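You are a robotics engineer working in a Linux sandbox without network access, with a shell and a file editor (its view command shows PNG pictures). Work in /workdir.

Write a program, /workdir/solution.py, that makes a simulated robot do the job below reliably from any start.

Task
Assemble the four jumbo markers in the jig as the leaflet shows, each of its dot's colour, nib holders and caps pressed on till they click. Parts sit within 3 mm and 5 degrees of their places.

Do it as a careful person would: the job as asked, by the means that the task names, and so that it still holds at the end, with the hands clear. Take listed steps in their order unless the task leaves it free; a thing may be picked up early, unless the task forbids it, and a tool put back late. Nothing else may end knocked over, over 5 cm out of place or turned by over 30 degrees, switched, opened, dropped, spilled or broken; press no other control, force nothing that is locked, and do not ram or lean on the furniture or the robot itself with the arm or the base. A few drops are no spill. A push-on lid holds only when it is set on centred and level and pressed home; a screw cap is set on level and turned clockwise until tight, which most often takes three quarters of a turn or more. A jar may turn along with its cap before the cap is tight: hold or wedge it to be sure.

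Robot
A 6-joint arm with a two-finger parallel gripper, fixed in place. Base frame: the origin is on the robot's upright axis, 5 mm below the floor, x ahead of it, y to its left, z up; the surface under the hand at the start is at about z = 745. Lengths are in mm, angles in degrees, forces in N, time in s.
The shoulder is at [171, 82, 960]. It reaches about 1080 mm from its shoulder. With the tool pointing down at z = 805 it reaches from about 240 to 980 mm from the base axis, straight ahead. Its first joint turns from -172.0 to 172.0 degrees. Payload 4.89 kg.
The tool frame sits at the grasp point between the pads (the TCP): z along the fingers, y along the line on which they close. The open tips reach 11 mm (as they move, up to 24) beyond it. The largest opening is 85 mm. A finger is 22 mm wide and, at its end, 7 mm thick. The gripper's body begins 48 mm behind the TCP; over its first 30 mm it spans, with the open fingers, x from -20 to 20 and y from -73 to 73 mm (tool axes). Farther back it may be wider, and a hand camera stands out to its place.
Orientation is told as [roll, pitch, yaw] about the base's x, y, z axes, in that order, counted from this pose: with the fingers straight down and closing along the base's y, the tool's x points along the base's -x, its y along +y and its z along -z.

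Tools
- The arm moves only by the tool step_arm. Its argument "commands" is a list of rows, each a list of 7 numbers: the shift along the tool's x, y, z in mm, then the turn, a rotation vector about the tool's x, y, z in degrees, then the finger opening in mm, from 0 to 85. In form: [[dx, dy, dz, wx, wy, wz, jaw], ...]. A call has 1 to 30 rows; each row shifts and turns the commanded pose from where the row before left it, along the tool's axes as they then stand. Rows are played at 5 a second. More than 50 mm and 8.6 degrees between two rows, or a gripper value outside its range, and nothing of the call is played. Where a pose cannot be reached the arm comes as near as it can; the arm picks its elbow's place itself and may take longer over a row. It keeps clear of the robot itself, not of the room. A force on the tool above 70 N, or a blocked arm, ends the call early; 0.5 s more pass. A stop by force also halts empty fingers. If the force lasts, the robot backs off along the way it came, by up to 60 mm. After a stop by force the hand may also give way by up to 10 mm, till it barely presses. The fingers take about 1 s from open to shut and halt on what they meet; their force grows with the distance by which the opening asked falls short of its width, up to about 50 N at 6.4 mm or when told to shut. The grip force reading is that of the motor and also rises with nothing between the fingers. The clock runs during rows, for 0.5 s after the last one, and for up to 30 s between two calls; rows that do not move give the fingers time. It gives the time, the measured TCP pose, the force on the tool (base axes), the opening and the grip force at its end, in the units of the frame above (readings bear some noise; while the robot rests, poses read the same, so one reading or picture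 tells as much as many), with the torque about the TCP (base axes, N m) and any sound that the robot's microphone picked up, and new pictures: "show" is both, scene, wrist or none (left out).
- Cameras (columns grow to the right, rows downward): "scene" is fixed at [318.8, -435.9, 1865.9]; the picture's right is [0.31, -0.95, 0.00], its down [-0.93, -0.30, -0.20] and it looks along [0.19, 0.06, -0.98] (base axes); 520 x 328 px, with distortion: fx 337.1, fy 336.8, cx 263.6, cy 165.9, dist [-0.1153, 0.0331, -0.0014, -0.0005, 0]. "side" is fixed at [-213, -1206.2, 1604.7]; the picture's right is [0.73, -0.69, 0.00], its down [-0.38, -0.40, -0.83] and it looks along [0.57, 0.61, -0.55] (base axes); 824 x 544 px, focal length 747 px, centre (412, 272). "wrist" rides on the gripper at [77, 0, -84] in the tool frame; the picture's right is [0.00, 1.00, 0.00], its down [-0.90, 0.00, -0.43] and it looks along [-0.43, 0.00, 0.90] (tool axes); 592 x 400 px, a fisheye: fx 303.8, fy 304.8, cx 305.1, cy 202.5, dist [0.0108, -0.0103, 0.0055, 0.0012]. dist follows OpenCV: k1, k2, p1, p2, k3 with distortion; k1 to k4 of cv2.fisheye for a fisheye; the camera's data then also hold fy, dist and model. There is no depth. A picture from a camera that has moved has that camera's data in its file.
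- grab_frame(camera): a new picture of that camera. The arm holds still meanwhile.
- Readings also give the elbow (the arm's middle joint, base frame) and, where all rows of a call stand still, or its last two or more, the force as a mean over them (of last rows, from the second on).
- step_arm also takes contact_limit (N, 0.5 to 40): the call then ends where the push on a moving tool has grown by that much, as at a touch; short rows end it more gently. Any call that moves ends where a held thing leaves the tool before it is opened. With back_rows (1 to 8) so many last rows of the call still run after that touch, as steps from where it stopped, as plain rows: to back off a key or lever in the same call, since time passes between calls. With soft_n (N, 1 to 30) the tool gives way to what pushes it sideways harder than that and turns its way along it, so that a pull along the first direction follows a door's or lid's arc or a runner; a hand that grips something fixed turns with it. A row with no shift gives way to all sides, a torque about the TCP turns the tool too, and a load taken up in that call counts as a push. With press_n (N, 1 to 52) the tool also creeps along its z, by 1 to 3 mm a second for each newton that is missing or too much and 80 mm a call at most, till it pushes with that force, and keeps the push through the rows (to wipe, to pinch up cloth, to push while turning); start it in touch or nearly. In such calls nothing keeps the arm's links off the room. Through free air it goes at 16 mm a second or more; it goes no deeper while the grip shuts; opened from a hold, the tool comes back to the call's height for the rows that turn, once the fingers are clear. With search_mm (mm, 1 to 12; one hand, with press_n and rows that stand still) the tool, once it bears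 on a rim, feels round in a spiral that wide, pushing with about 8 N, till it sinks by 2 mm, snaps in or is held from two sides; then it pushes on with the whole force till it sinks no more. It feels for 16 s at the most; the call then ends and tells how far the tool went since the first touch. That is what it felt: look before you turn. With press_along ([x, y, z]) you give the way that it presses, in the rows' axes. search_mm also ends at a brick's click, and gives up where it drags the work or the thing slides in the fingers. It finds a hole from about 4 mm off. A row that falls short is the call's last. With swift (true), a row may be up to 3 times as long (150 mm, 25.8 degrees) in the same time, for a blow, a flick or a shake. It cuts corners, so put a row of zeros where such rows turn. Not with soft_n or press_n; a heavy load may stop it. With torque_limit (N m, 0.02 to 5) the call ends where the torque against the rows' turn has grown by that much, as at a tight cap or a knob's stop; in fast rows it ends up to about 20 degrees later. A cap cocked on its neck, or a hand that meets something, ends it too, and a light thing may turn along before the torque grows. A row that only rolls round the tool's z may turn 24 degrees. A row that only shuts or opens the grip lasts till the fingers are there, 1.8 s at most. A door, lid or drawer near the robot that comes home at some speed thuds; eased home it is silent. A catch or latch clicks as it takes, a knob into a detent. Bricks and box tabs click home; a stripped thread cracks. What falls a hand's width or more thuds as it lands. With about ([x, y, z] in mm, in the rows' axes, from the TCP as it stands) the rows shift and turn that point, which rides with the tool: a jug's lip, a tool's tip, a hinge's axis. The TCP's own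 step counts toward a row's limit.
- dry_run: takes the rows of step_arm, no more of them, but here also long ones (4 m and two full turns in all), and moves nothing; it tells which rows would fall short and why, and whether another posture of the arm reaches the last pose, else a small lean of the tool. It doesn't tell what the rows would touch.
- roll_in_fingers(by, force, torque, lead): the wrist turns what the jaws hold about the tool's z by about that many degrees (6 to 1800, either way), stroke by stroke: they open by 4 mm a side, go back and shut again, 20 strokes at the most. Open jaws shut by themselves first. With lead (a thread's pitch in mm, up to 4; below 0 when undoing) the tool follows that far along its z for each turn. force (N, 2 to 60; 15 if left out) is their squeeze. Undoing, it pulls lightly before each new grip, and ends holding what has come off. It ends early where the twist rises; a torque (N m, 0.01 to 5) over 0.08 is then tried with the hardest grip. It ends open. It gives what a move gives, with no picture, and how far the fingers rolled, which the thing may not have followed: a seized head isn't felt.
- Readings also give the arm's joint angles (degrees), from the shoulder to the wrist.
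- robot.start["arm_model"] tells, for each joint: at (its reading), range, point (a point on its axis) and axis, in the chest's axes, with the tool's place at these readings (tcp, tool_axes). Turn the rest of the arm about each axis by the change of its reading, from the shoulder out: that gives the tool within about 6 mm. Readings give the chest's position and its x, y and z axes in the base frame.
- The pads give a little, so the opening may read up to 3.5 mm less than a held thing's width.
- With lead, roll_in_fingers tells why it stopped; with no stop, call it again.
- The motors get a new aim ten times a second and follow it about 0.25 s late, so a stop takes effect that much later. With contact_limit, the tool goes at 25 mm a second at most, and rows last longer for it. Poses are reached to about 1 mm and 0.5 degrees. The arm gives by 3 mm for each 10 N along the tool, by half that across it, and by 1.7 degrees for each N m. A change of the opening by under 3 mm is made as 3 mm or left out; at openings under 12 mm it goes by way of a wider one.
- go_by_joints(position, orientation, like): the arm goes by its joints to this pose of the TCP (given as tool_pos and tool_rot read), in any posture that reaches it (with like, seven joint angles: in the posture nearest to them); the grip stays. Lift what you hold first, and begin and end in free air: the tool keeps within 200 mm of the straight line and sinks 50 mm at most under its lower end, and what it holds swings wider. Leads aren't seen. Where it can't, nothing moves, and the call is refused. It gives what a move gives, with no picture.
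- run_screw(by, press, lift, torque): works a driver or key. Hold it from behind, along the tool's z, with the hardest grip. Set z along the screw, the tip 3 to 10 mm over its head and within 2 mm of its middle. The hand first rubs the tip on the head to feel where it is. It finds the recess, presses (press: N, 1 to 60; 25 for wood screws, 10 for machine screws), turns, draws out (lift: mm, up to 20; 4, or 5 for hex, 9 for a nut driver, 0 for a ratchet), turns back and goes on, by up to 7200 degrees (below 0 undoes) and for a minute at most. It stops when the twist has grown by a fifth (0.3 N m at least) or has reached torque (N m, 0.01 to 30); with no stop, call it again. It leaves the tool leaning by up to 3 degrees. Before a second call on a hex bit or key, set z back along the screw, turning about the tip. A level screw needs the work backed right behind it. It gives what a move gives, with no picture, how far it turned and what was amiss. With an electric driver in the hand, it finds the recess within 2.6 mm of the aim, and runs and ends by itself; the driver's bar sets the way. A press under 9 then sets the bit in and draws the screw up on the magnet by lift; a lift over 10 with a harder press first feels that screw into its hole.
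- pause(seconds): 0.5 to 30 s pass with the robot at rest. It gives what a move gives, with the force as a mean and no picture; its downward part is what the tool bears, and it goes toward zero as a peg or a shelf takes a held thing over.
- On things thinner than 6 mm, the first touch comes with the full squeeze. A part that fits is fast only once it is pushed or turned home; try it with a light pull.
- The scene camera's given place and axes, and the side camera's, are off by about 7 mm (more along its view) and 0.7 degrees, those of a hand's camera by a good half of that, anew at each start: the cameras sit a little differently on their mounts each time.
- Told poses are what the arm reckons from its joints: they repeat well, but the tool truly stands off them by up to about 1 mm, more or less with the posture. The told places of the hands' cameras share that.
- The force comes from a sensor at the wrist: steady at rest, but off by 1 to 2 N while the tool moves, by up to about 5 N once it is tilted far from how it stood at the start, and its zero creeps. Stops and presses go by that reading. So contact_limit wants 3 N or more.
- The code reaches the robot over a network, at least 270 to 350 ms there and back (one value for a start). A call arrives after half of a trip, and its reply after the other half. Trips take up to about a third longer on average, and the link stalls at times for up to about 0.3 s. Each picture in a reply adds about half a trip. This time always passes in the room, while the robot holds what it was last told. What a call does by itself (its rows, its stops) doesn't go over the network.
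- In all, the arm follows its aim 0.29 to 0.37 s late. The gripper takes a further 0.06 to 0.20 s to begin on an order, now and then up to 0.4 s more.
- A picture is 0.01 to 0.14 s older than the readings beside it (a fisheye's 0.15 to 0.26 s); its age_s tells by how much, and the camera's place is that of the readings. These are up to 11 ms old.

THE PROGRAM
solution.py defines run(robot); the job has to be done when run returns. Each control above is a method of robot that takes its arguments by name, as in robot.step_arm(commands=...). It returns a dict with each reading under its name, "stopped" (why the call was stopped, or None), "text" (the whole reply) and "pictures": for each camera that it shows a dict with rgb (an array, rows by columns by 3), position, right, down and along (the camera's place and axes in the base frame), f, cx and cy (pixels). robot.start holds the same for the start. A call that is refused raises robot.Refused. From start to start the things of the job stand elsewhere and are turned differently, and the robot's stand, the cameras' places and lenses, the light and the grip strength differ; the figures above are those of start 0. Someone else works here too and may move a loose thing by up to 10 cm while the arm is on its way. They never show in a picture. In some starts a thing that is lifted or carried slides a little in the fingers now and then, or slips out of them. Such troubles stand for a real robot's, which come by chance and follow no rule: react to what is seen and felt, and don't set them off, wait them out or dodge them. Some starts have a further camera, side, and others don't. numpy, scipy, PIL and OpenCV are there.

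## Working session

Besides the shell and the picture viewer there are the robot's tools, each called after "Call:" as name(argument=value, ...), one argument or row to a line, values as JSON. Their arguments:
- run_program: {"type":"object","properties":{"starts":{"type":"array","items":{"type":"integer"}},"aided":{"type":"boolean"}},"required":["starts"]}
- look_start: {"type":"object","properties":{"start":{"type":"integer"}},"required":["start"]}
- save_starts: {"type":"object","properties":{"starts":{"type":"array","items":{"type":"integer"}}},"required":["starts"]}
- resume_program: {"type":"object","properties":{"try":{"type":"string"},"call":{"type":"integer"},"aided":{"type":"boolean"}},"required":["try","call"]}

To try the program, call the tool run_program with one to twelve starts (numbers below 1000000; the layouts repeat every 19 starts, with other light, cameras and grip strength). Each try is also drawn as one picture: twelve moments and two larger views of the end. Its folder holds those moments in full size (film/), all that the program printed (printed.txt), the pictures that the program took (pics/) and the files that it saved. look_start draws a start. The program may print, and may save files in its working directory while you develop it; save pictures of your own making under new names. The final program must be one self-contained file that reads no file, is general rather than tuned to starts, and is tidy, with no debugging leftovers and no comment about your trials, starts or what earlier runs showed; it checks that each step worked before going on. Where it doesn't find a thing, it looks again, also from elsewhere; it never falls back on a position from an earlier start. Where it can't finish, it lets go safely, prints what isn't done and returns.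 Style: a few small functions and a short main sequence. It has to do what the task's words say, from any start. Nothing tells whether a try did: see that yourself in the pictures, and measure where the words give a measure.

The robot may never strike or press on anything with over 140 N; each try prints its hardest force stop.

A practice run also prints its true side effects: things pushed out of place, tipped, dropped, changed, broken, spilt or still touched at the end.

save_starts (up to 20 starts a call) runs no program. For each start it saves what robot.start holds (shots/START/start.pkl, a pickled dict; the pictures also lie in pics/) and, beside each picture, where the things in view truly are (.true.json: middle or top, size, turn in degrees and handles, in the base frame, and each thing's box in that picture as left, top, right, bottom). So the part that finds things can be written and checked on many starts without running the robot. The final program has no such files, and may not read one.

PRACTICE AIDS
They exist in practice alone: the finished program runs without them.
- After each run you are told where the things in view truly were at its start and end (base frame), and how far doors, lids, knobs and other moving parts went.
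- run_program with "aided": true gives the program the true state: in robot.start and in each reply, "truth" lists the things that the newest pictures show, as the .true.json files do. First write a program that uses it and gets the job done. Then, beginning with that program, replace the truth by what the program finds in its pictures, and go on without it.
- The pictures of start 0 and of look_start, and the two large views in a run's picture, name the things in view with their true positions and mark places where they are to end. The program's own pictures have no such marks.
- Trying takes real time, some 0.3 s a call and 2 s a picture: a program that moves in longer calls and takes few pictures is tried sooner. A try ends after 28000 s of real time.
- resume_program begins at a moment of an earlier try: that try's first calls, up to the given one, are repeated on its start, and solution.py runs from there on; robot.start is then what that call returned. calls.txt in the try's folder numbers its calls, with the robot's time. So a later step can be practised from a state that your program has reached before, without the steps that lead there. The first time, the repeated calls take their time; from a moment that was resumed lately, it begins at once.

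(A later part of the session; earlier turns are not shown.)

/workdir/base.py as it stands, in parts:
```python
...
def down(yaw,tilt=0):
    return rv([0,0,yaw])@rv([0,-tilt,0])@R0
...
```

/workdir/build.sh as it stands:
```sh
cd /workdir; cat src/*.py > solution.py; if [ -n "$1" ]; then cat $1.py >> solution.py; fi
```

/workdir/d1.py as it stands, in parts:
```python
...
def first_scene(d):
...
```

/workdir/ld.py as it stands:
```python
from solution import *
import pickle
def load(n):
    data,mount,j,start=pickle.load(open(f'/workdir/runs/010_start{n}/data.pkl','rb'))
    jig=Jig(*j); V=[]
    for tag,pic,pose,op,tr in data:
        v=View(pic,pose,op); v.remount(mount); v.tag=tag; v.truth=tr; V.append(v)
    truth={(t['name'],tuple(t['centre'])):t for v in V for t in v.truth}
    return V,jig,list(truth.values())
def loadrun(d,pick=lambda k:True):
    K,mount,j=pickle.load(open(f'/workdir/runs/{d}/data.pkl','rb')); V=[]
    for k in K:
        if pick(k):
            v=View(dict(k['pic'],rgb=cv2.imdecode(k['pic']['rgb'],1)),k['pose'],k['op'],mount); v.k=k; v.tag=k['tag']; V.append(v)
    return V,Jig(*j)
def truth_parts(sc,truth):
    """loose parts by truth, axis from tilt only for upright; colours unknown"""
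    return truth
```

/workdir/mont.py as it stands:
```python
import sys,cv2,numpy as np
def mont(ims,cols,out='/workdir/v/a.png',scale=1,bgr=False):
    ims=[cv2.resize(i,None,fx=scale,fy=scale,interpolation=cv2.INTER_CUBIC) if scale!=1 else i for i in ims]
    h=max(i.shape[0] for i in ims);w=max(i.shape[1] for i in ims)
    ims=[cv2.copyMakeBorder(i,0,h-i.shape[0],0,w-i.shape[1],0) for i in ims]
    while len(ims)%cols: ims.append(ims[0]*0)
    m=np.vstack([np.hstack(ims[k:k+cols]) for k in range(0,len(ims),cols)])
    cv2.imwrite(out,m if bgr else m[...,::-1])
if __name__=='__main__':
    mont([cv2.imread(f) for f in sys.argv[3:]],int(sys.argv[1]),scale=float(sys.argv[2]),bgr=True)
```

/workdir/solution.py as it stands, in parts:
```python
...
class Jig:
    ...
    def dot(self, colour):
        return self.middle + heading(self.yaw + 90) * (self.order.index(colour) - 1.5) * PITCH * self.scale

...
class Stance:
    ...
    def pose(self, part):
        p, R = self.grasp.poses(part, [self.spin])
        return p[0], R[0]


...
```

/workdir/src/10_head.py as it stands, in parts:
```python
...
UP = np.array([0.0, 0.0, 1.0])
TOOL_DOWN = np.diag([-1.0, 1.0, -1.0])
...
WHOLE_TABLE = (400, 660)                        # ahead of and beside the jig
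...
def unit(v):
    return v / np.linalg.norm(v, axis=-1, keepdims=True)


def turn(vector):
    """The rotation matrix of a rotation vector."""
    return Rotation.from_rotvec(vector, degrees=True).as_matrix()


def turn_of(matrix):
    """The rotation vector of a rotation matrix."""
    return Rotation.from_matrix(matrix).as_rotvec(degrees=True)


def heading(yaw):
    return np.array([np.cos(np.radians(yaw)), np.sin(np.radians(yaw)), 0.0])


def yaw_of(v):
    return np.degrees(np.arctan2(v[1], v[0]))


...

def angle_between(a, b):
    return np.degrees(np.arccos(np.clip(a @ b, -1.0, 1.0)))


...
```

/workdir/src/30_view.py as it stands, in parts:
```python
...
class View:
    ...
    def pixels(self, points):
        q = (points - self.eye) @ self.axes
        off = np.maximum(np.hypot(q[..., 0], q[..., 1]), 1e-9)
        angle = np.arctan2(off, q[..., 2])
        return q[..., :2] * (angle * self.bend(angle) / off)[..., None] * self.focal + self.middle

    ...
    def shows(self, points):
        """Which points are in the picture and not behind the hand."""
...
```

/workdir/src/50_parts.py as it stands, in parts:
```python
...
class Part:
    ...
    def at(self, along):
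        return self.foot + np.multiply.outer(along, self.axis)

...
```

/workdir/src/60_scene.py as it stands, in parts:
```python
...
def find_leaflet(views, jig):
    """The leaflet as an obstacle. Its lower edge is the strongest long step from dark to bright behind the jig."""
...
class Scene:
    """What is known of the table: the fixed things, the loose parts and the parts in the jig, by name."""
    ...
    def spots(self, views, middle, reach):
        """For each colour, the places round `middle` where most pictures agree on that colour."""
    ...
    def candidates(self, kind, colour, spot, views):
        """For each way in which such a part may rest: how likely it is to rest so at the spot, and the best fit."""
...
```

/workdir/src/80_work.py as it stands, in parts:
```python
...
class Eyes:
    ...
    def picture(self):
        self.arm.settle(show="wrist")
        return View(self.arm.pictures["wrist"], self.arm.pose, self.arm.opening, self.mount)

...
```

```bash
cd /workdir && cat > d2.py <<'E'
from d1 import *
from mont import mont
def crop(v,c,size,im,out=130):
    px=v.pixels(c); w=int(304*size/np.linalg.norm(c-v.eye))
    return cv2.resize(cv2.getRectSubPix(im,(w,w),tuple(px)),(out,out),interpolation=cv2.INTER_CUBIC)
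ims=[]
for d,c,col,ki in (('012_start3',[686,352,761],'green',0),('012_start9',[279,-630,761],'black',3)):
    V,jig,T=first_scene(d); sc=Scene(jig); sc.tall+=find_leaflet(V,jig); c=np.array(c,float)
    N=sorted([v for v in V if v.shows(c[None])[0]],key=lambda v:np.linalg.norm(v.eye-c))[:5]
    for v in N: ims+= [crop(v,c,130,v.picture['rgb']),crop(v,c,130,(np.dstack([v.maps[col],v.maps['white'],v.maps['white']]).clip(0,1)*255).astype(np.uint8))]
    ims+=[ims[0]*0]*(10-2*len(N))
    S=sc.spots(V,jig.middle,WHOLE_TABLE)[col]; print(len(S),np.linalg.norm((S-c)[:,:2],axis=1).round())
    s=S[np.argmin(np.linalg.norm((S-c)[:,:2],axis=1))]
    for k in sc.kinds: print([(k.name,round(o,2),p.at(k.length/2).round(),p.axis.round(1)) for o,p in sc.candidates(k,col,s,V)])
mont(ims,10)
E
python3 d2.py
```

```text
6 [724. 902.  28. 212. 569. 861.]
[('barrel', np.float32(0.26), array([687., 356., 793.]), array([-0., -0.,  1.])), ('barrel', np.float32(0.43), array([683., 349., 761.]), array([-0.7, -0.7,  0. ])), ('barrel', np.float32(0.27), array([684., 352., 762.]), array([-0.7, -0.7,  0. ]))]
[('ink core', np.float32(0.18), array([693., 368., 756.]), array([-0.5, -0.9,  0. ])), ('ink core', np.float32(0.26), array([697., 361., 766.]), array([-0.6, -0.8,  0.2]))]
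[('nib holder', np.float32(0.36), array([705., 376., 761.]), array([0.6, 0.8, 0. ])), ('nib holder', np.float32(0.34), array([703., 373., 760.]), array([ 0.6,  0.7, -0.3])), ('nib holder', np.float32(0.21), array([696., 365., 775.]), array([ 0., -0.,  1.]))]
[('cap', np.float32(0.49), array([692., 360., 760.]), array([-0.6, -0.8,  0. ])), ('cap', np.float32(0.19), array([692., 361., 768.]), array([0., 0., 1.]))]
10 [  8. 135. 510. 427. 314.  74.  98. 342. 396. 136.]
[('barrel', np.float32(0.27), array([ 284., -624.,  794.]), array([0., 0., 1.])), ('barrel', np.float32(0.25), array([ 283., -621.,  796.]), array([0.2, 0.5, 0.8]))]
[]
[('nib holder', np.float32(0.37), array([ 281., -624.,  762.]), array([0.4, 0.9, 0. ])), ('nib holder', np.float32(0.32), array([ 271., -647.,  761.]), array([-0.4, -0.8, -0.3])), ('nib holder', np.float32(0.21), array([ 287., -625.,  776.]), array([ 0., -0.,  1.]))]
[('cap', np.float32(0.29), array([ 289., -626.,  769.]), array([0., 0., 1.]))]
```

View /workdir/v/a.png

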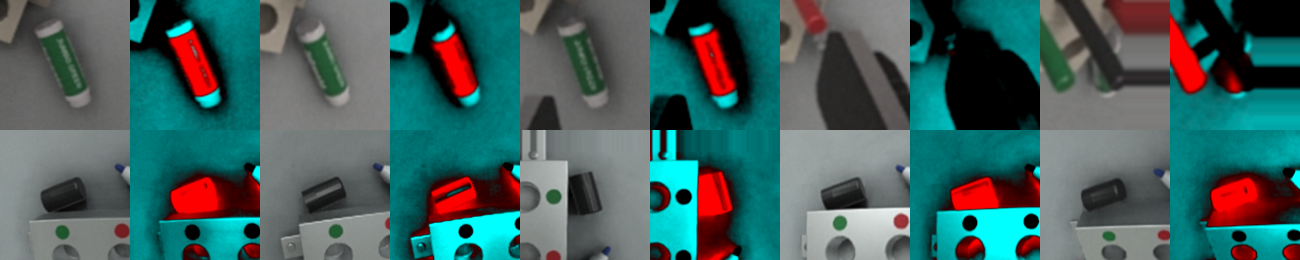

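```bash
cd /workdir && cp -r src src_v1 && python3 - <<'E'
s=open('src/10_head.py').read()
s=s.replace('''    return np.array([np.cos(np.radians(yaw)), np.sin(np.radians(yaw)), 0.0])''','''    angle = np.radians(yaw)
    return np.stack([np.cos(angle), np.sin(angle), 0 * angle], -1)''')
s=s.replace('''    return np.degrees(np.arctan2(v[1], v[0]))''','''    return np.degrees(np.arctan2(v[..., 1], v[..., 0]))''')
s=s.replace('''def angle_between(a, b):
    return np.degrees(np.arccos(np.clip(a @ b, -1.0, 1.0)))
''','''def dot(a, b):
    return (a * b).sum(-1)


def angle_between(a, b):
    return np.degrees(np.arccos(np.clip(dot(a, b), -1.0, 1.0)))


def blend(a, b, angle):
    """The unit vector `a` turned by `angle` toward the unit vector `b`, which is at right angles to it."""
    angle = np.radians(angle)[..., None]
    return np.cos(angle) * a + np.sin(angle) * b
''')
open('src/10_head.py','w').write(s)
E
cat > src/20_arm.py <<'E'

# ---------------------------------------------------------------- the arm

SHOULDER = np.array([60.0, 0.0, 960.0])
UPPER_ARM, FOREARM, WRIST_OFFSET, WRIST_LINK, HAND_LENGTH = 425.0, 392.0, 134.0, 100.0, 242.0
JOINT_LIMITS = np.array([[-150, -25, 14, -50, 23, -169], [160, 110, 150, 255, 144, 169]])
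MAST = ((25, 40, 50), (-107, -113, -125))       # by the second joint: where the first meets the stand's mast
PAD_HALF_WIDTH, PAD_LENGTH = 11.0, 37.0


def tip_at(opening):
    """How far the fingertips reach beyond the TCP."""
    return float(np.interp(opening, [25, 40, 50, 70, 85], [24, 22.7, 21, 16.5, 11]))


def joints_of(p, R):
    """The six joint angles at tool poses, with the elbow up."""
    x, z = R[..., 0], R[..., 2]
    wrist = p - HAND_LENGTH * z - SHOULDER
    span = np.maximum(np.hypot(wrist[..., 0], wrist[..., 1]), WRIST_OFFSET)
    base = yaw_of(wrist) - np.degrees(np.arcsin(WRIST_OFFSET / span))
    out, left = heading(base), heading(base + 90)
    link = unit(np.cross(z, left) + 1e-9)
    reach, rise = dot(wrist - WRIST_LINK * link, out), wrist[..., 2] - WRIST_LINK * link[..., 2]
    bend = np.arccos(np.clip((reach ** 2 + rise ** 2 - UPPER_ARM ** 2 - FOREARM ** 2)
                             / (2 * UPPER_ARM * FOREARM), -1, 1))
    lift = np.arctan2(reach, rise) - np.arctan2(FOREARM * np.sin(bend), UPPER_ARM + FOREARM * np.cos(bend))
    pitch = lift + bend + np.arctan2(link[..., 2], dot(link, out))
    roll = np.arctan2(dot(np.cross(x, link), z), -dot(link, x))
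    return np.stack([base, *np.degrees([lift, bend, pitch]), angle_between(z, left), np.degrees(roll)], -1)


def arm_at(joints):
    """For joint angles: the tool's place and axes, and points along the wrist."""
    base, lift, bend, pitch, swing, roll = joints.T
    out, left = heading(base), heading(base + 90)
    inner = SHOULDER + UPPER_ARM * blend(UP, out, lift) + FOREARM * blend(UP, out, lift + bend) + WRIST_OFFSET * left
    link = blend(out, UP, pitch - lift - bend)
    z = blend(left, np.cross(left, link), swing)
    x = blend(-link, np.cross(link, z), roll)
    wrist = inner + WRIST_LINK * link
    points = np.stack([wrist, wrist + 20 * link, inner + 25 * left, inner - 60 * left, inner - 140 * left], -2)
    return wrist + HAND_LENGTH * z, np.stack([x, np.cross(z, x), z], -1), points


def reachable(p, R, spare=2.0):
    """Which tool poses the arm takes with `spare` degrees left at every joint."""
    joints = joints_of(p, R)
    inner = arm_at(joints)[2][..., 2, :] - SHOULDER
    return (((joints > JOINT_LIMITS[0] + spare) & (joints < JOINT_LIMITS[1] - spare)).all(-1)
            & (joints[..., 0] > np.interp(joints[..., 1], *MAST) + spare / 2)
            & (R[..., 2, 2] < -0.27 - spare / 60)
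            & (np.hypot(inner[..., 0], inner[..., 1]) > 220 + 5 * spare)
            & (np.hypot(p[..., 0], p[..., 1]) > 290 + 5 * spare))


def poses_between(start, end, step=45.0):
    """Poses from `start` (left out) to `end`, a row apart: by the joints, or straight if the tool hardly turns."""
    (p0, R0), (p1, R1) = start, end
    turning = turn_of(R1 @ R0.T)

    def poses(count):
        t = np.linspace(0, 1, count + 1)[:, None]
        if np.linalg.norm(turning) < 6:
            return p0 + t * (p1 - p0), turn(t * turning) @ R0
        return arm_at((1 - t) * joints_of(*start) + t * joints_of(*end))[:2]

    p, R = poses(20)
    longest = max(np.linalg.norm(np.diff(p, axis=0), axis=1).max() / step,
                  np.linalg.norm(turn_of(R[1:] @ R[:-1].transpose(0, 2, 1)), axis=1).max() / 8.2)
    p, R = poses(int(20 * longest) + 1)
    return p[1:], R[1:]


class Arm:
    """Moves the tool through poses of the base frame and keeps the last readings."""

    def __init__(self, robot):
        self.robot, self.jaw, self.clicked = robot, 85.0, False
        self.read(robot.start)
        self.aim = self.pose

    def read(self, reply):
        self.pose = (np.array(reply["tool_pos"], float),
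                     Rotation.from_euler("xyz", reply["tool_rot"], degrees=True).as_matrix() @ TOOL_DOWN)
        self.wrench = np.array([reply["wrist_force"], np.multiply(reply["wrist_torque"], 1000)])
        self.opening, self.stopped, self.pictures = reply["opening"], reply["stopped"], reply["pictures"]
        self.clicked |= any(sound in str(reply.get("heard")) for sound in ("snap", "click"))

    @property
    def height(self):
        return self.pose[0][2]

    def play(self, rows, aim, **options):
        """One call; `aim` is the pose that its rows lead to. Tells whether the tool got there."""
        self.read(self.robot.step_arm(commands=np.asarray(rows, float).tolist(), **options))
        astray = np.linalg.norm(self.pose[0] - aim[0]) > 6 or np.linalg.norm(turn_of(self.pose[1] @ aim[1].T)) > 3
        self.aim = self.pose if self.stopped or astray else aim
        return not self.stopped and not astray

    def move(self, *waypoints, step=45.0, **options):
        """Goes through the waypoints, with a short rest at each; tells whether the last one was reached."""
        path = []
        for start, end in zip((self.aim,) + waypoints, waypoints):
            path += [start] * bool(path) + list(zip(*poses_between(start, end, step)))
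        for first in range(0, len(path), 30):
            part = path[first:first + 30]
            rows = [[*(R0.T @ (p1 - p0)), *turn_of(R0.T @ R1), self.jaw]
                    for (p0, R0), (p1, R1) in zip([self.aim] + part, part)]
            if not self.play(rows, part[-1], **options):
                return False
        return True

    def shift(self, by, **options):
        return self.move((self.aim[0] + by, self.aim[1]), **options)

    def wait(self, rows=1, **options):
        self.play([[0, 0, 0, 0, 0, 0, self.jaw]] * rows, self.aim, **options)

    def settle(self, rows=1, **options):
        """Stands still, and counts further moves from where the tool has come to rest."""
        self.wait(rows, **options)
        self.aim = self.pose

    def grip(self, opening):
        self.jaw = float(np.clip(opening, 0, 85))
        self.wait()

    def press(self, force, rows, **options):
        """Pushes straight down."""
        self.settle(rows, press_n=force, press_along=(-UP @ self.aim[1]).tolist(), **options)

E
./build.sh; cat > t3.py <<'E'
from solution import *
import pickle,re,glob
D=pickle.load(open(sorted(glob.glob('runs/*/dry.pkl'))[-1],'rb'))
e=0;fp=0;n=0;fn=0
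for P,R,t in D:
    q=joints_of(P,R); p2,R2,_=arm_at(q); e=max(e,np.abs(p2-P).max(),np.abs(R2-R).max())
    ok=reachable(P,R,0).all(); bad='short:' in t
    fp+=ok and bad; fn+=(not ok) and not bad
    if ok and bad: print(t[:100],q[0].round(),q[-1].round())
print(e,fp,fn,len(D)); print(joints_of(P[0],R[0]), reachable(P[0],R[0]), len(poses_between((P[0],R[0]),(P[-1],R[-1]))[0]),len(P))
E
python3 t3.py; cat e3.py | head -50
```

```text
3.716107812579139e-07 0 67 700
[ 77.73606171  10.68980037 100.33574117 110.40841746  91.41930088
 -14.41590549] True 21 23
from solution import *
import pickle,sys,time
LAY=pickle.load(open('lay.pk','rb'))
def scene_of(n,leaf=(215,0)):
    mid,yaw,s,T=LAY[n]; table=np.median([t['foot_top_z'][0] for t in T if t['name'][0]=='j'])
    jig=Jig(np.r_[mid[:2],table+37*s],yaw,s,('green','red','blue','black')); sc=Scene(jig)
    K=dict(zip('minj',sc.kinds)); cnt=dict.fromkeys('minj',0)
    for t in T:
        c=t['name'][0]; k=K[c]; tilt=t['tilt'] if 10<t['tilt']<80 else 90*round(t['tilt']/90)
        a=turn(t['yaw']*UP)@turn([0,tilt,0])@UP; foot=np.array(t['centre'])-k.length/2*a
        if tilt in(0,90): foot[2]=table+(k.radius if tilt else 5*(c=='i'))
        p=Part(k,COLOURS[cnt[c]],foot,a,sunk=17*(c=='i')); cnt[c]+=1; sc.loose[p.name]=p
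    sc.add_rack()
    far=max(((p.heart-jig.middle)@jig.axes)[0] for p in sc.loose.values() if abs(((p.heart-jig.middle)@jig.axes)[1])<260)
    edge=jig.middle+jig.axes@[max(leaf[0],far+45),leaf[1],0]; d=135
    sc.tall+=[Block(edge+heading(yaw)*(d/2-3),yaw,(d/2,235),table+145,slope=2.14),Block(edge+heading(yaw)*(d+77),yaw,(80,235),table+290)]
    return sc
def slant(g): return round(angle_between(g.axes[:,2],-UP)) if abs(g.axes[1,2])<.5 else 'END'

def make_room(sc,p):
    o=''
    for _ in range(3):
        st=staging_plan(sc,p)
        if st:
            o+='S%s(%.0f)>'%(slant(st[0].grasp),st[0].cost); find_way(sc,st[0].pose(p),st[1].pose(st[2]),np.r_[hand_spheres(st[0].grasp.width),st[0].grasp.spheres(p.kind)],p)
            sc.loose[p.name]=st[2]; return o
        r=rolling_plan(sc,p)
        if not r: return o+'NONE'
        o+='R%.0f'%(np.linalg.norm(r[1])/2); p=sc.loose[p.name]=replace(p,foot=p.foot+r[1]/2)
    return o
if __name__=='__main__':
  for n in map(int,sys.argv[1:]):
    sc=scene_of(n); o='%2d '%n; t0=time.time(); cur=(520*heading(0)+1000*UP,pointing(0))
    for k in sc.kinds:
        if k in sc.kinds[:2]:
          for p in list(sc.loose.values()):
            if p.kind in sc.kinds[2:] and not direct_plan(sc.foreseen(p.kind),p): o+='['+p.kind.name[0]+make_room(sc,p)+']'
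        o+='| '
        for c in COLOURS:
            p=sc.loose[f'{c} {k.name}']; plan=direct_plan(sc,p); seat=sc.seated(k,c)
            try:
              if not plan:
                o+=make_room(sc,p); p=sc.loose[p.name]; plan=direct_plan(sc,p)
              if plan:
                o+='%s(%.0f) '%(slant(plan[0].grasp),plan[0].cost+plan[1].cost)
                find_way(sc,cur,plan[0].pose(p),hand_spheres(plan[0].opening))
                cur=plan[1].pose(seat)
                find_way(sc,plan[0].pose(p),cur,np.r_[hand_spheres(plan[0].grasp.width),plan[0].grasp.spheres(k)],p)
            except Trouble as e: o+='NOWAY '
            del sc.loose[p.name]; sc.built[p.name]=seat
```

```bash
cd /workdir && wc -l src/*.py && cat build.sh
```

```text
   85 src/10_head.py
  132 src/20_arm.py
   86 src/30_view.py
   81 src/40_jig.py
  163 src/50_parts.py
  207 src/60_scene.py
  191 src/70_plan.py
  291 src/80_work.py
 1236 total
cd /workdir; cat src/*.py > solution.py; if [ -n "$1" ]; then cat $1.py >> solution.py; fi
```

```bash
cd /workdir && cat src/10_head.py src/20_arm.py src/30_view.py
```

```text
"""Assembles four jumbo markers in the jig: barrels, ink cores, nib holders, caps.

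Lengths are in mm and angles in degrees, in the robot's base frame unless said otherwise.
"""
import copy
import itertools
from dataclasses import astuple, dataclass, replace

import cv2
import numpy as np
from scipy.optimize import least_squares
from scipy.spatial.transform import Rotation

COLOURS = ("black", "blue", "red", "green")
UP = np.array([0.0, 0.0, 1.0])
TOOL_DOWN = np.diag([-1.0, 1.0, -1.0])
ROUGH_TABLE_Z = 742.0

# The kit's measures at scale 1; the scale of the kit at hand comes from the pitch of the jig's dots.
PITCH, DOT_RADIUS, DOT_TO_HOLE, JIG_HEIGHT = 52.0, 6.3, 24.0, 37.0
PLATE_LENGTH, JIG_EDGES, RACK_EDGES, RACK_HEIGHT, RACK_FLOOR = 219.0, (-11.0, 48.0), (-18.0, 72.0), 22.0, 5.0
LEAFLET_WIDTH, LEAFLET_HEIGHT, LEAFLET_LEAN = 410.0, 290.0, 25.0
TABLE_FRONT, WALL_DISTANCE = 330.0, 440.0      # from the jig's dots
WHOLE_TABLE = (400, 660)                        # ahead of and beside the jig
LEAST_MATCH = 0.3


class Trouble(Exception):
    """A step did not work out."""


# ---------------------------------------------------------------- geometry

def unit(v):
    return v / np.linalg.norm(v, axis=-1, keepdims=True)


def turn(vector):
    """The rotation matrix of a rotation vector."""
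    return Rotation.from_rotvec(vector, degrees=True).as_matrix()


def turn_of(matrix):
    """The rotation vector of a rotation matrix."""
    return Rotation.from_matrix(matrix).as_rotvec(degrees=True)


def heading(yaw):
    angle = np.radians(yaw)
    return np.stack([np.cos(angle), np.sin(angle), 0 * angle], -1)


def yaw_of(v):
    return np.degrees(np.arctan2(v[..., 1], v[..., 0]))


def wrap(angle):
    return (angle + 180.0) % 360.0 - 180.0


def dot(a, b):
    return (a * b).sum(-1)


def angle_between(a, b):
    return np.degrees(np.arccos(np.clip(dot(a, b), -1.0, 1.0)))


def blend(a, b, angle):
    """The unit vector `a` turned by `angle` toward the unit vector `b`, which is at right angles to it."""
    angle = np.radians(angle)[..., None]
    return np.cos(angle) * a + np.sin(angle) * b


def pointing(yaw, pitch=0.0, roll=0.0):
    """The tool's axes when it points down, faces `yaw`, and is pitched forward and rolled from there."""
    return turn(yaw * UP) @ turn([0, -pitch, 0]) @ turn([roll, 0, 0]) @ TOOL_DOWN


def across(axis):
    """Two unit vectors at right angles to `axis`; the first is level."""
    first = np.cross(UP, axis)
    first = unit(first) if first @ first > 1e-8 else heading(0)
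    return first, np.cross(axis, first)


# ---------------------------------------------------------------- the arm

SHOULDER = np.array([60.0, 0.0, 960.0])
UPPER_ARM, FOREARM, WRIST_OFFSET, WRIST_LINK, HAND_LENGTH = 425.0, 392.0, 134.0, 100.0, 242.0
JOINT_LIMITS = np.array([[-150, -25, 14, -50, 23, -169], [160, 110, 150, 255, 144, 169]])
MAST = ((25, 40, 50), (-107, -113, -125))       # by the second joint: where the first meets the stand's mast
PAD_HALF_WIDTH, PAD_LENGTH = 11.0, 37.0


def tip_at(opening):
    """How far the fingertips reach beyond the TCP."""
    return float(np.interp(opening, [25, 40, 50, 70, 85], [24, 22.7, 21, 16.5, 11]))


def joints_of(p, R):
    """The six joint angles at tool poses, with the elbow up."""
    x, z = R[..., 0], R[..., 2]
    wrist = p - HAND_LENGTH * z - SHOULDER
    span = np.maximum(np.hypot(wrist[..., 0], wrist[..., 1]), WRIST_OFFSET)
    base = yaw_of(wrist) - np.degrees(np.arcsin(WRIST_OFFSET / span))
    out, left = heading(base), heading(base + 90)
    link = unit(np.cross(z, left) + 1e-9)
    reach, rise = dot(wrist - WRIST_LINK * link, out), wrist[..., 2] - WRIST_LINK * link[..., 2]
    bend = np.arccos(np.clip((reach ** 2 + rise ** 2 - UPPER_ARM ** 2 - FOREARM ** 2)
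                             / (2 * UPPER_ARM * FOREARM), -1, 1))
    lift = np.arctan2(reach, rise) - np.arctan2(FOREARM * np.sin(bend), UPPER_ARM + FOREARM * np.cos(bend))
    pitch = lift + bend + np.arctan2(link[..., 2], dot(link, out))
    roll = np.arctan2(dot(np.cross(x, link), z), -dot(link, x))
    return np.stack([base, *np.degrees([lift, bend, pitch]), angle_between(z, left), np.degrees(roll)], -1)


def arm_at(joints):
    """For joint angles: the tool's place and axes, and points along the wrist."""
    base, lift, bend, pitch, swing, roll = joints.T
    out, left = heading(base), heading(base + 90)
    inner = SHOULDER + UPPER_ARM * blend(UP, out, lift) + FOREARM * blend(UP, out, lift + bend) + WRIST_OFFSET * left
    link = blend(out, UP, pitch - lift - bend)
    z = blend(left, np.cross(left, link), swing)
    x = blend(-link, np.cross(link, z), roll)
    wrist = inner + WRIST_LINK * link
    points = np.stack([wrist, wrist + 20 * link, inner + 25 * left, inner - 60 * left, inner - 140 * left], -2)
    return wrist + HAND_LENGTH * z, np.stack([x, np.cross(z, x), z], -1), points


def reachable(p, R, spare=2.0):
    """Which tool poses the arm takes with `spare` degrees left at every joint."""
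    joints = joints_of(p, R)
    inner = arm_at(joints)[2][..., 2, :] - SHOULDER
    return (((joints > JOINT_LIMITS[0] + spare) & (joints < JOINT_LIMITS[1] - spare)).all(-1)
            & (joints[..., 0] > np.interp(joints[..., 1], *MAST) + spare / 2)
            & (R[..., 2, 2] < -0.27 - spare / 60)
            & (np.hypot(inner[..., 0], inner[..., 1]) > 220 + 5 * spare)
            & (np.hypot(p[..., 0], p[..., 1]) > 290 + 5 * spare))


def poses_between(start, end, step=45.0):
    """Poses from `start` (left out) to `end`, a row apart: by the joints, or straight if the tool hardly turns."""
    (p0, R0), (p1, R1) = start, end
    turning = turn_of(R1 @ R0.T)

    def poses(count):
        t = np.linspace(0, 1, count + 1)[:, None]
        if np.linalg.norm(turning) < 6:
            return p0 + t * (p1 - p0), turn(t * turning) @ R0
        return arm_at((1 - t) * joints_of(*start) + t * joints_of(*end))[:2]

    p, R = poses(20)
    longest = max(np.linalg.norm(np.diff(p, axis=0), axis=1).max() / step,
                  np.linalg.norm(turn_of(R[1:] @ R[:-1].transpose(0, 2, 1)), axis=1).max() / 8.2)
    p, R = poses(int(20 * longest) + 1)
    return p[1:], R[1:]


class Arm:
    """Moves the tool through poses of the base frame and keeps the last readings."""

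    def __init__(self, robot):
        self.robot, self.jaw, self.clicked = robot, 85.0, False
        self.read(robot.start)
        self.aim = self.pose

    def read(self, reply):
        self.pose = (np.array(reply["tool_pos"], float),
                     Rotation.from_euler("xyz", reply["tool_rot"], degrees=True).as_matrix() @ TOOL_DOWN)
        self.wrench = np.array([reply["wrist_force"], np.multiply(reply["wrist_torque"], 1000)])
        self.opening, self.stopped, self.pictures = reply["opening"], reply["stopped"], reply["pictures"]
        self.clicked |= any(sound in str(reply.get("heard")) for sound in ("snap", "click"))

    @property
    def height(self):
        return self.pose[0][2]

    def play(self, rows, aim, **options):
        """One call; `aim` is the pose that its rows lead to. Tells whether the tool got there."""
        self.read(self.robot.step_arm(commands=np.asarray(rows, float).tolist(), **options))
        astray = np.linalg.norm(self.pose[0] - aim[0]) > 6 or np.linalg.norm(turn_of(self.pose[1] @ aim[1].T)) > 3
        self.aim = self.pose if self.stopped or astray else aim
        return not self.stopped and not astray

    def move(self, *waypoints, step=45.0, **options):
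        """Goes through the waypoints, with a short rest at each; tells whether the last one was reached."""
        path = []
        for start, end in zip((self.aim,) + waypoints, waypoints):
            path += [start] * bool(path) + list(zip(*poses_between(start, end, step)))
        for first in range(0, len(path), 30):
            part = path[first:first + 30]
            rows = [[*(R0.T @ (p1 - p0)), *turn_of(R0.T @ R1), self.jaw]
                    for (p0, R0), (p1, R1) in zip([self.aim] + part, part)]
            if not self.play(rows, part[-1], **options):
                return False
        return True

    def shift(self, by, **options):
        return self.move((self.aim[0] + by, self.aim[1]), **options)

    def wait(self, rows=1, **options):
        self.play([[0, 0, 0, 0, 0, 0, self.jaw]] * rows, self.aim, **options)

    def settle(self, rows=1, **options):
        """Stands still, and counts further moves from where the tool has come to rest."""
        self.wait(rows, **options)
        self.aim = self.pose

    def grip(self, opening):
        self.jaw = float(np.clip(opening, 0, 85))
        self.wait()

    def press(self, force, rows, **options):
        """Pushes straight down."""
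        self.settle(rows, press_n=force, press_along=(-UP @ self.aim[1]).tolist(), **options)


# ---------------------------------------------------------------- pictures

CAMERA = np.array([77.0, 0.0, -84.0])
CAMERA_AXIS = np.array([-0.43, 0.0, 0.90])


class View:
    """A picture of the wrist camera, with a map for each colour."""

    def __init__(self, picture, pose, opening, mount=np.zeros(6)):
        self.picture, self.tool, self.opening = picture, pose, opening
        self.focal = np.array([picture["f"], picture["fy"]])
        self.middle = np.array([picture["cx"], picture["cy"]])
        self.remount(mount)
        self.find_colours()

    def remount(self, mount):
        """Places the camera by its told pose and `mount`, a shift and a turn in its own axes."""
        left, _, right = np.linalg.svd(np.array([self.picture[k] for k in ("right", "down", "along")]).T)
        self.eye = self.picture["position"] + left @ right @ mount[:3]
        self.axes = left @ right @ turn(mount[3:])

    def bend(self, angle):
        k, a2 = self.picture["dist"], angle * angle
        return 1 + a2 * (k[0] + a2 * (k[1] + a2 * (k[2] + a2 * k[3])))

    def pixels(self, points):
        q = (points - self.eye) @ self.axes
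        off = np.maximum(np.hypot(q[..., 0], q[..., 1]), 1e-9)
        angle = np.arctan2(off, q[..., 2])
        return q[..., :2] * (angle * self.bend(angle) / off)[..., None] * self.focal + self.middle

    def rays(self, pixels):
        m = (pixels - self.middle) / self.focal
        angle = off = np.maximum(np.linalg.norm(m, axis=-1, keepdims=True), 1e-9)
        for _ in range(3):
            angle = off / self.bend(angle)
        return np.concatenate([m * np.sin(angle) / off, np.cos(angle)], -1) @ self.axes.T

    def on_level(self, pixels, z):
        rays = self.rays(pixels)
        return self.eye + rays * (z - self.eye[2]) / np.minimum(rays[..., 2:], -1e-3)

    def find_colours(self):
        """Maps how strong each colour and white are (about 1 on a part), whatever the light and its cast."""
        rgb = cv2.GaussianBlur(self.picture["rgb"].astype(np.float32), (0, 0), 0.6)
        grey = np.median(rgb[20:240:4, 100:-100:4].reshape(-1, 3), 0)
        rgb = rgb / np.maximum(grey, 1).astype(np.float32)
        maps = {}
        for k, (colour, purity) in enumerate((("red", 0.32), ("green", 0.21), ("blue", 0.32))):
            lead = rgb[..., k] - np.maximum(rgb[..., k - 1], rgb[..., k - 2])
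            maps[colour] = lead / (purity * rgb[..., k] + 0.06)
        plain = 1 - np.clip(2 * np.max(list(maps.values()), 0) - 0.4, 0, 1)
        self.light = rgb.mean(-1)
        around = cv2.medianBlur((100 * self.light[::4, ::4]).clip(70, 255).astype(np.uint8), 31)
        around = cv2.resize(around, self.light.shape[::-1]) / np.float32(100)
        maps["black"] = plain * -np.log(rgb.max(-1) / around + 0.08) / 0.8
        maps["white"] = np.log(rgb.min(-1) / around + 0.08) / 0.5 + 0.3
        self.maps = {name: values.clip(0, 1.5) for name, values in maps.items()}
        self.maps["light"] = self.light

    def sample(self, name, points):
        """That map's values where the points (m x n x 3) show."""
        return cv2.remap(self.maps[name], self.pixels(points).astype(np.float32), None, cv2.INTER_LINEAR)

    def shows(self, points):
        """Which points are in the picture and not behind the hand."""
        pixels = self.pixels(points)
        shown = ((pixels > 2) & (pixels < np.array(self.light.shape[::-1]) - 3)).all(-1)
        shown &= np.linalg.norm(pixels - self.middle, axis=-1) < 1.07 * self.focal[0]
        ray = (points - self.tool[0]) @ self.tool[1] - CAMERA
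        for x in (PAD_HALF_WIDTH + 2, -PAD_HALF_WIDTH):
            share = (x - CAMERA[0]) / np.minimum(ray[..., 0], -1e-6)
            y, z = share * ray[..., 1], CAMERA[2] + share * ray[..., 2]
            shown &= (share > 1) | (z > tip_at(self.opening) + 3) | ((np.abs(y) < self.opening / 2 - 3) & (z > -28))
        return shown

    def blobs(self, colour, least=12):
        """The pixels (n x 2) of each patch of that colour."""
        count, labels, stats, _ = cv2.connectedComponentsWithStats((self.maps[colour] > 0.5).astype(np.uint8))
        for label in range(1, count):
            x, y, width, height, area = stats[label]
            if least <= area < 20000:
                yield np.argwhere(labels[y:y + height, x:x + width] == label)[:, ::-1] + [float(x), float(y)]
```

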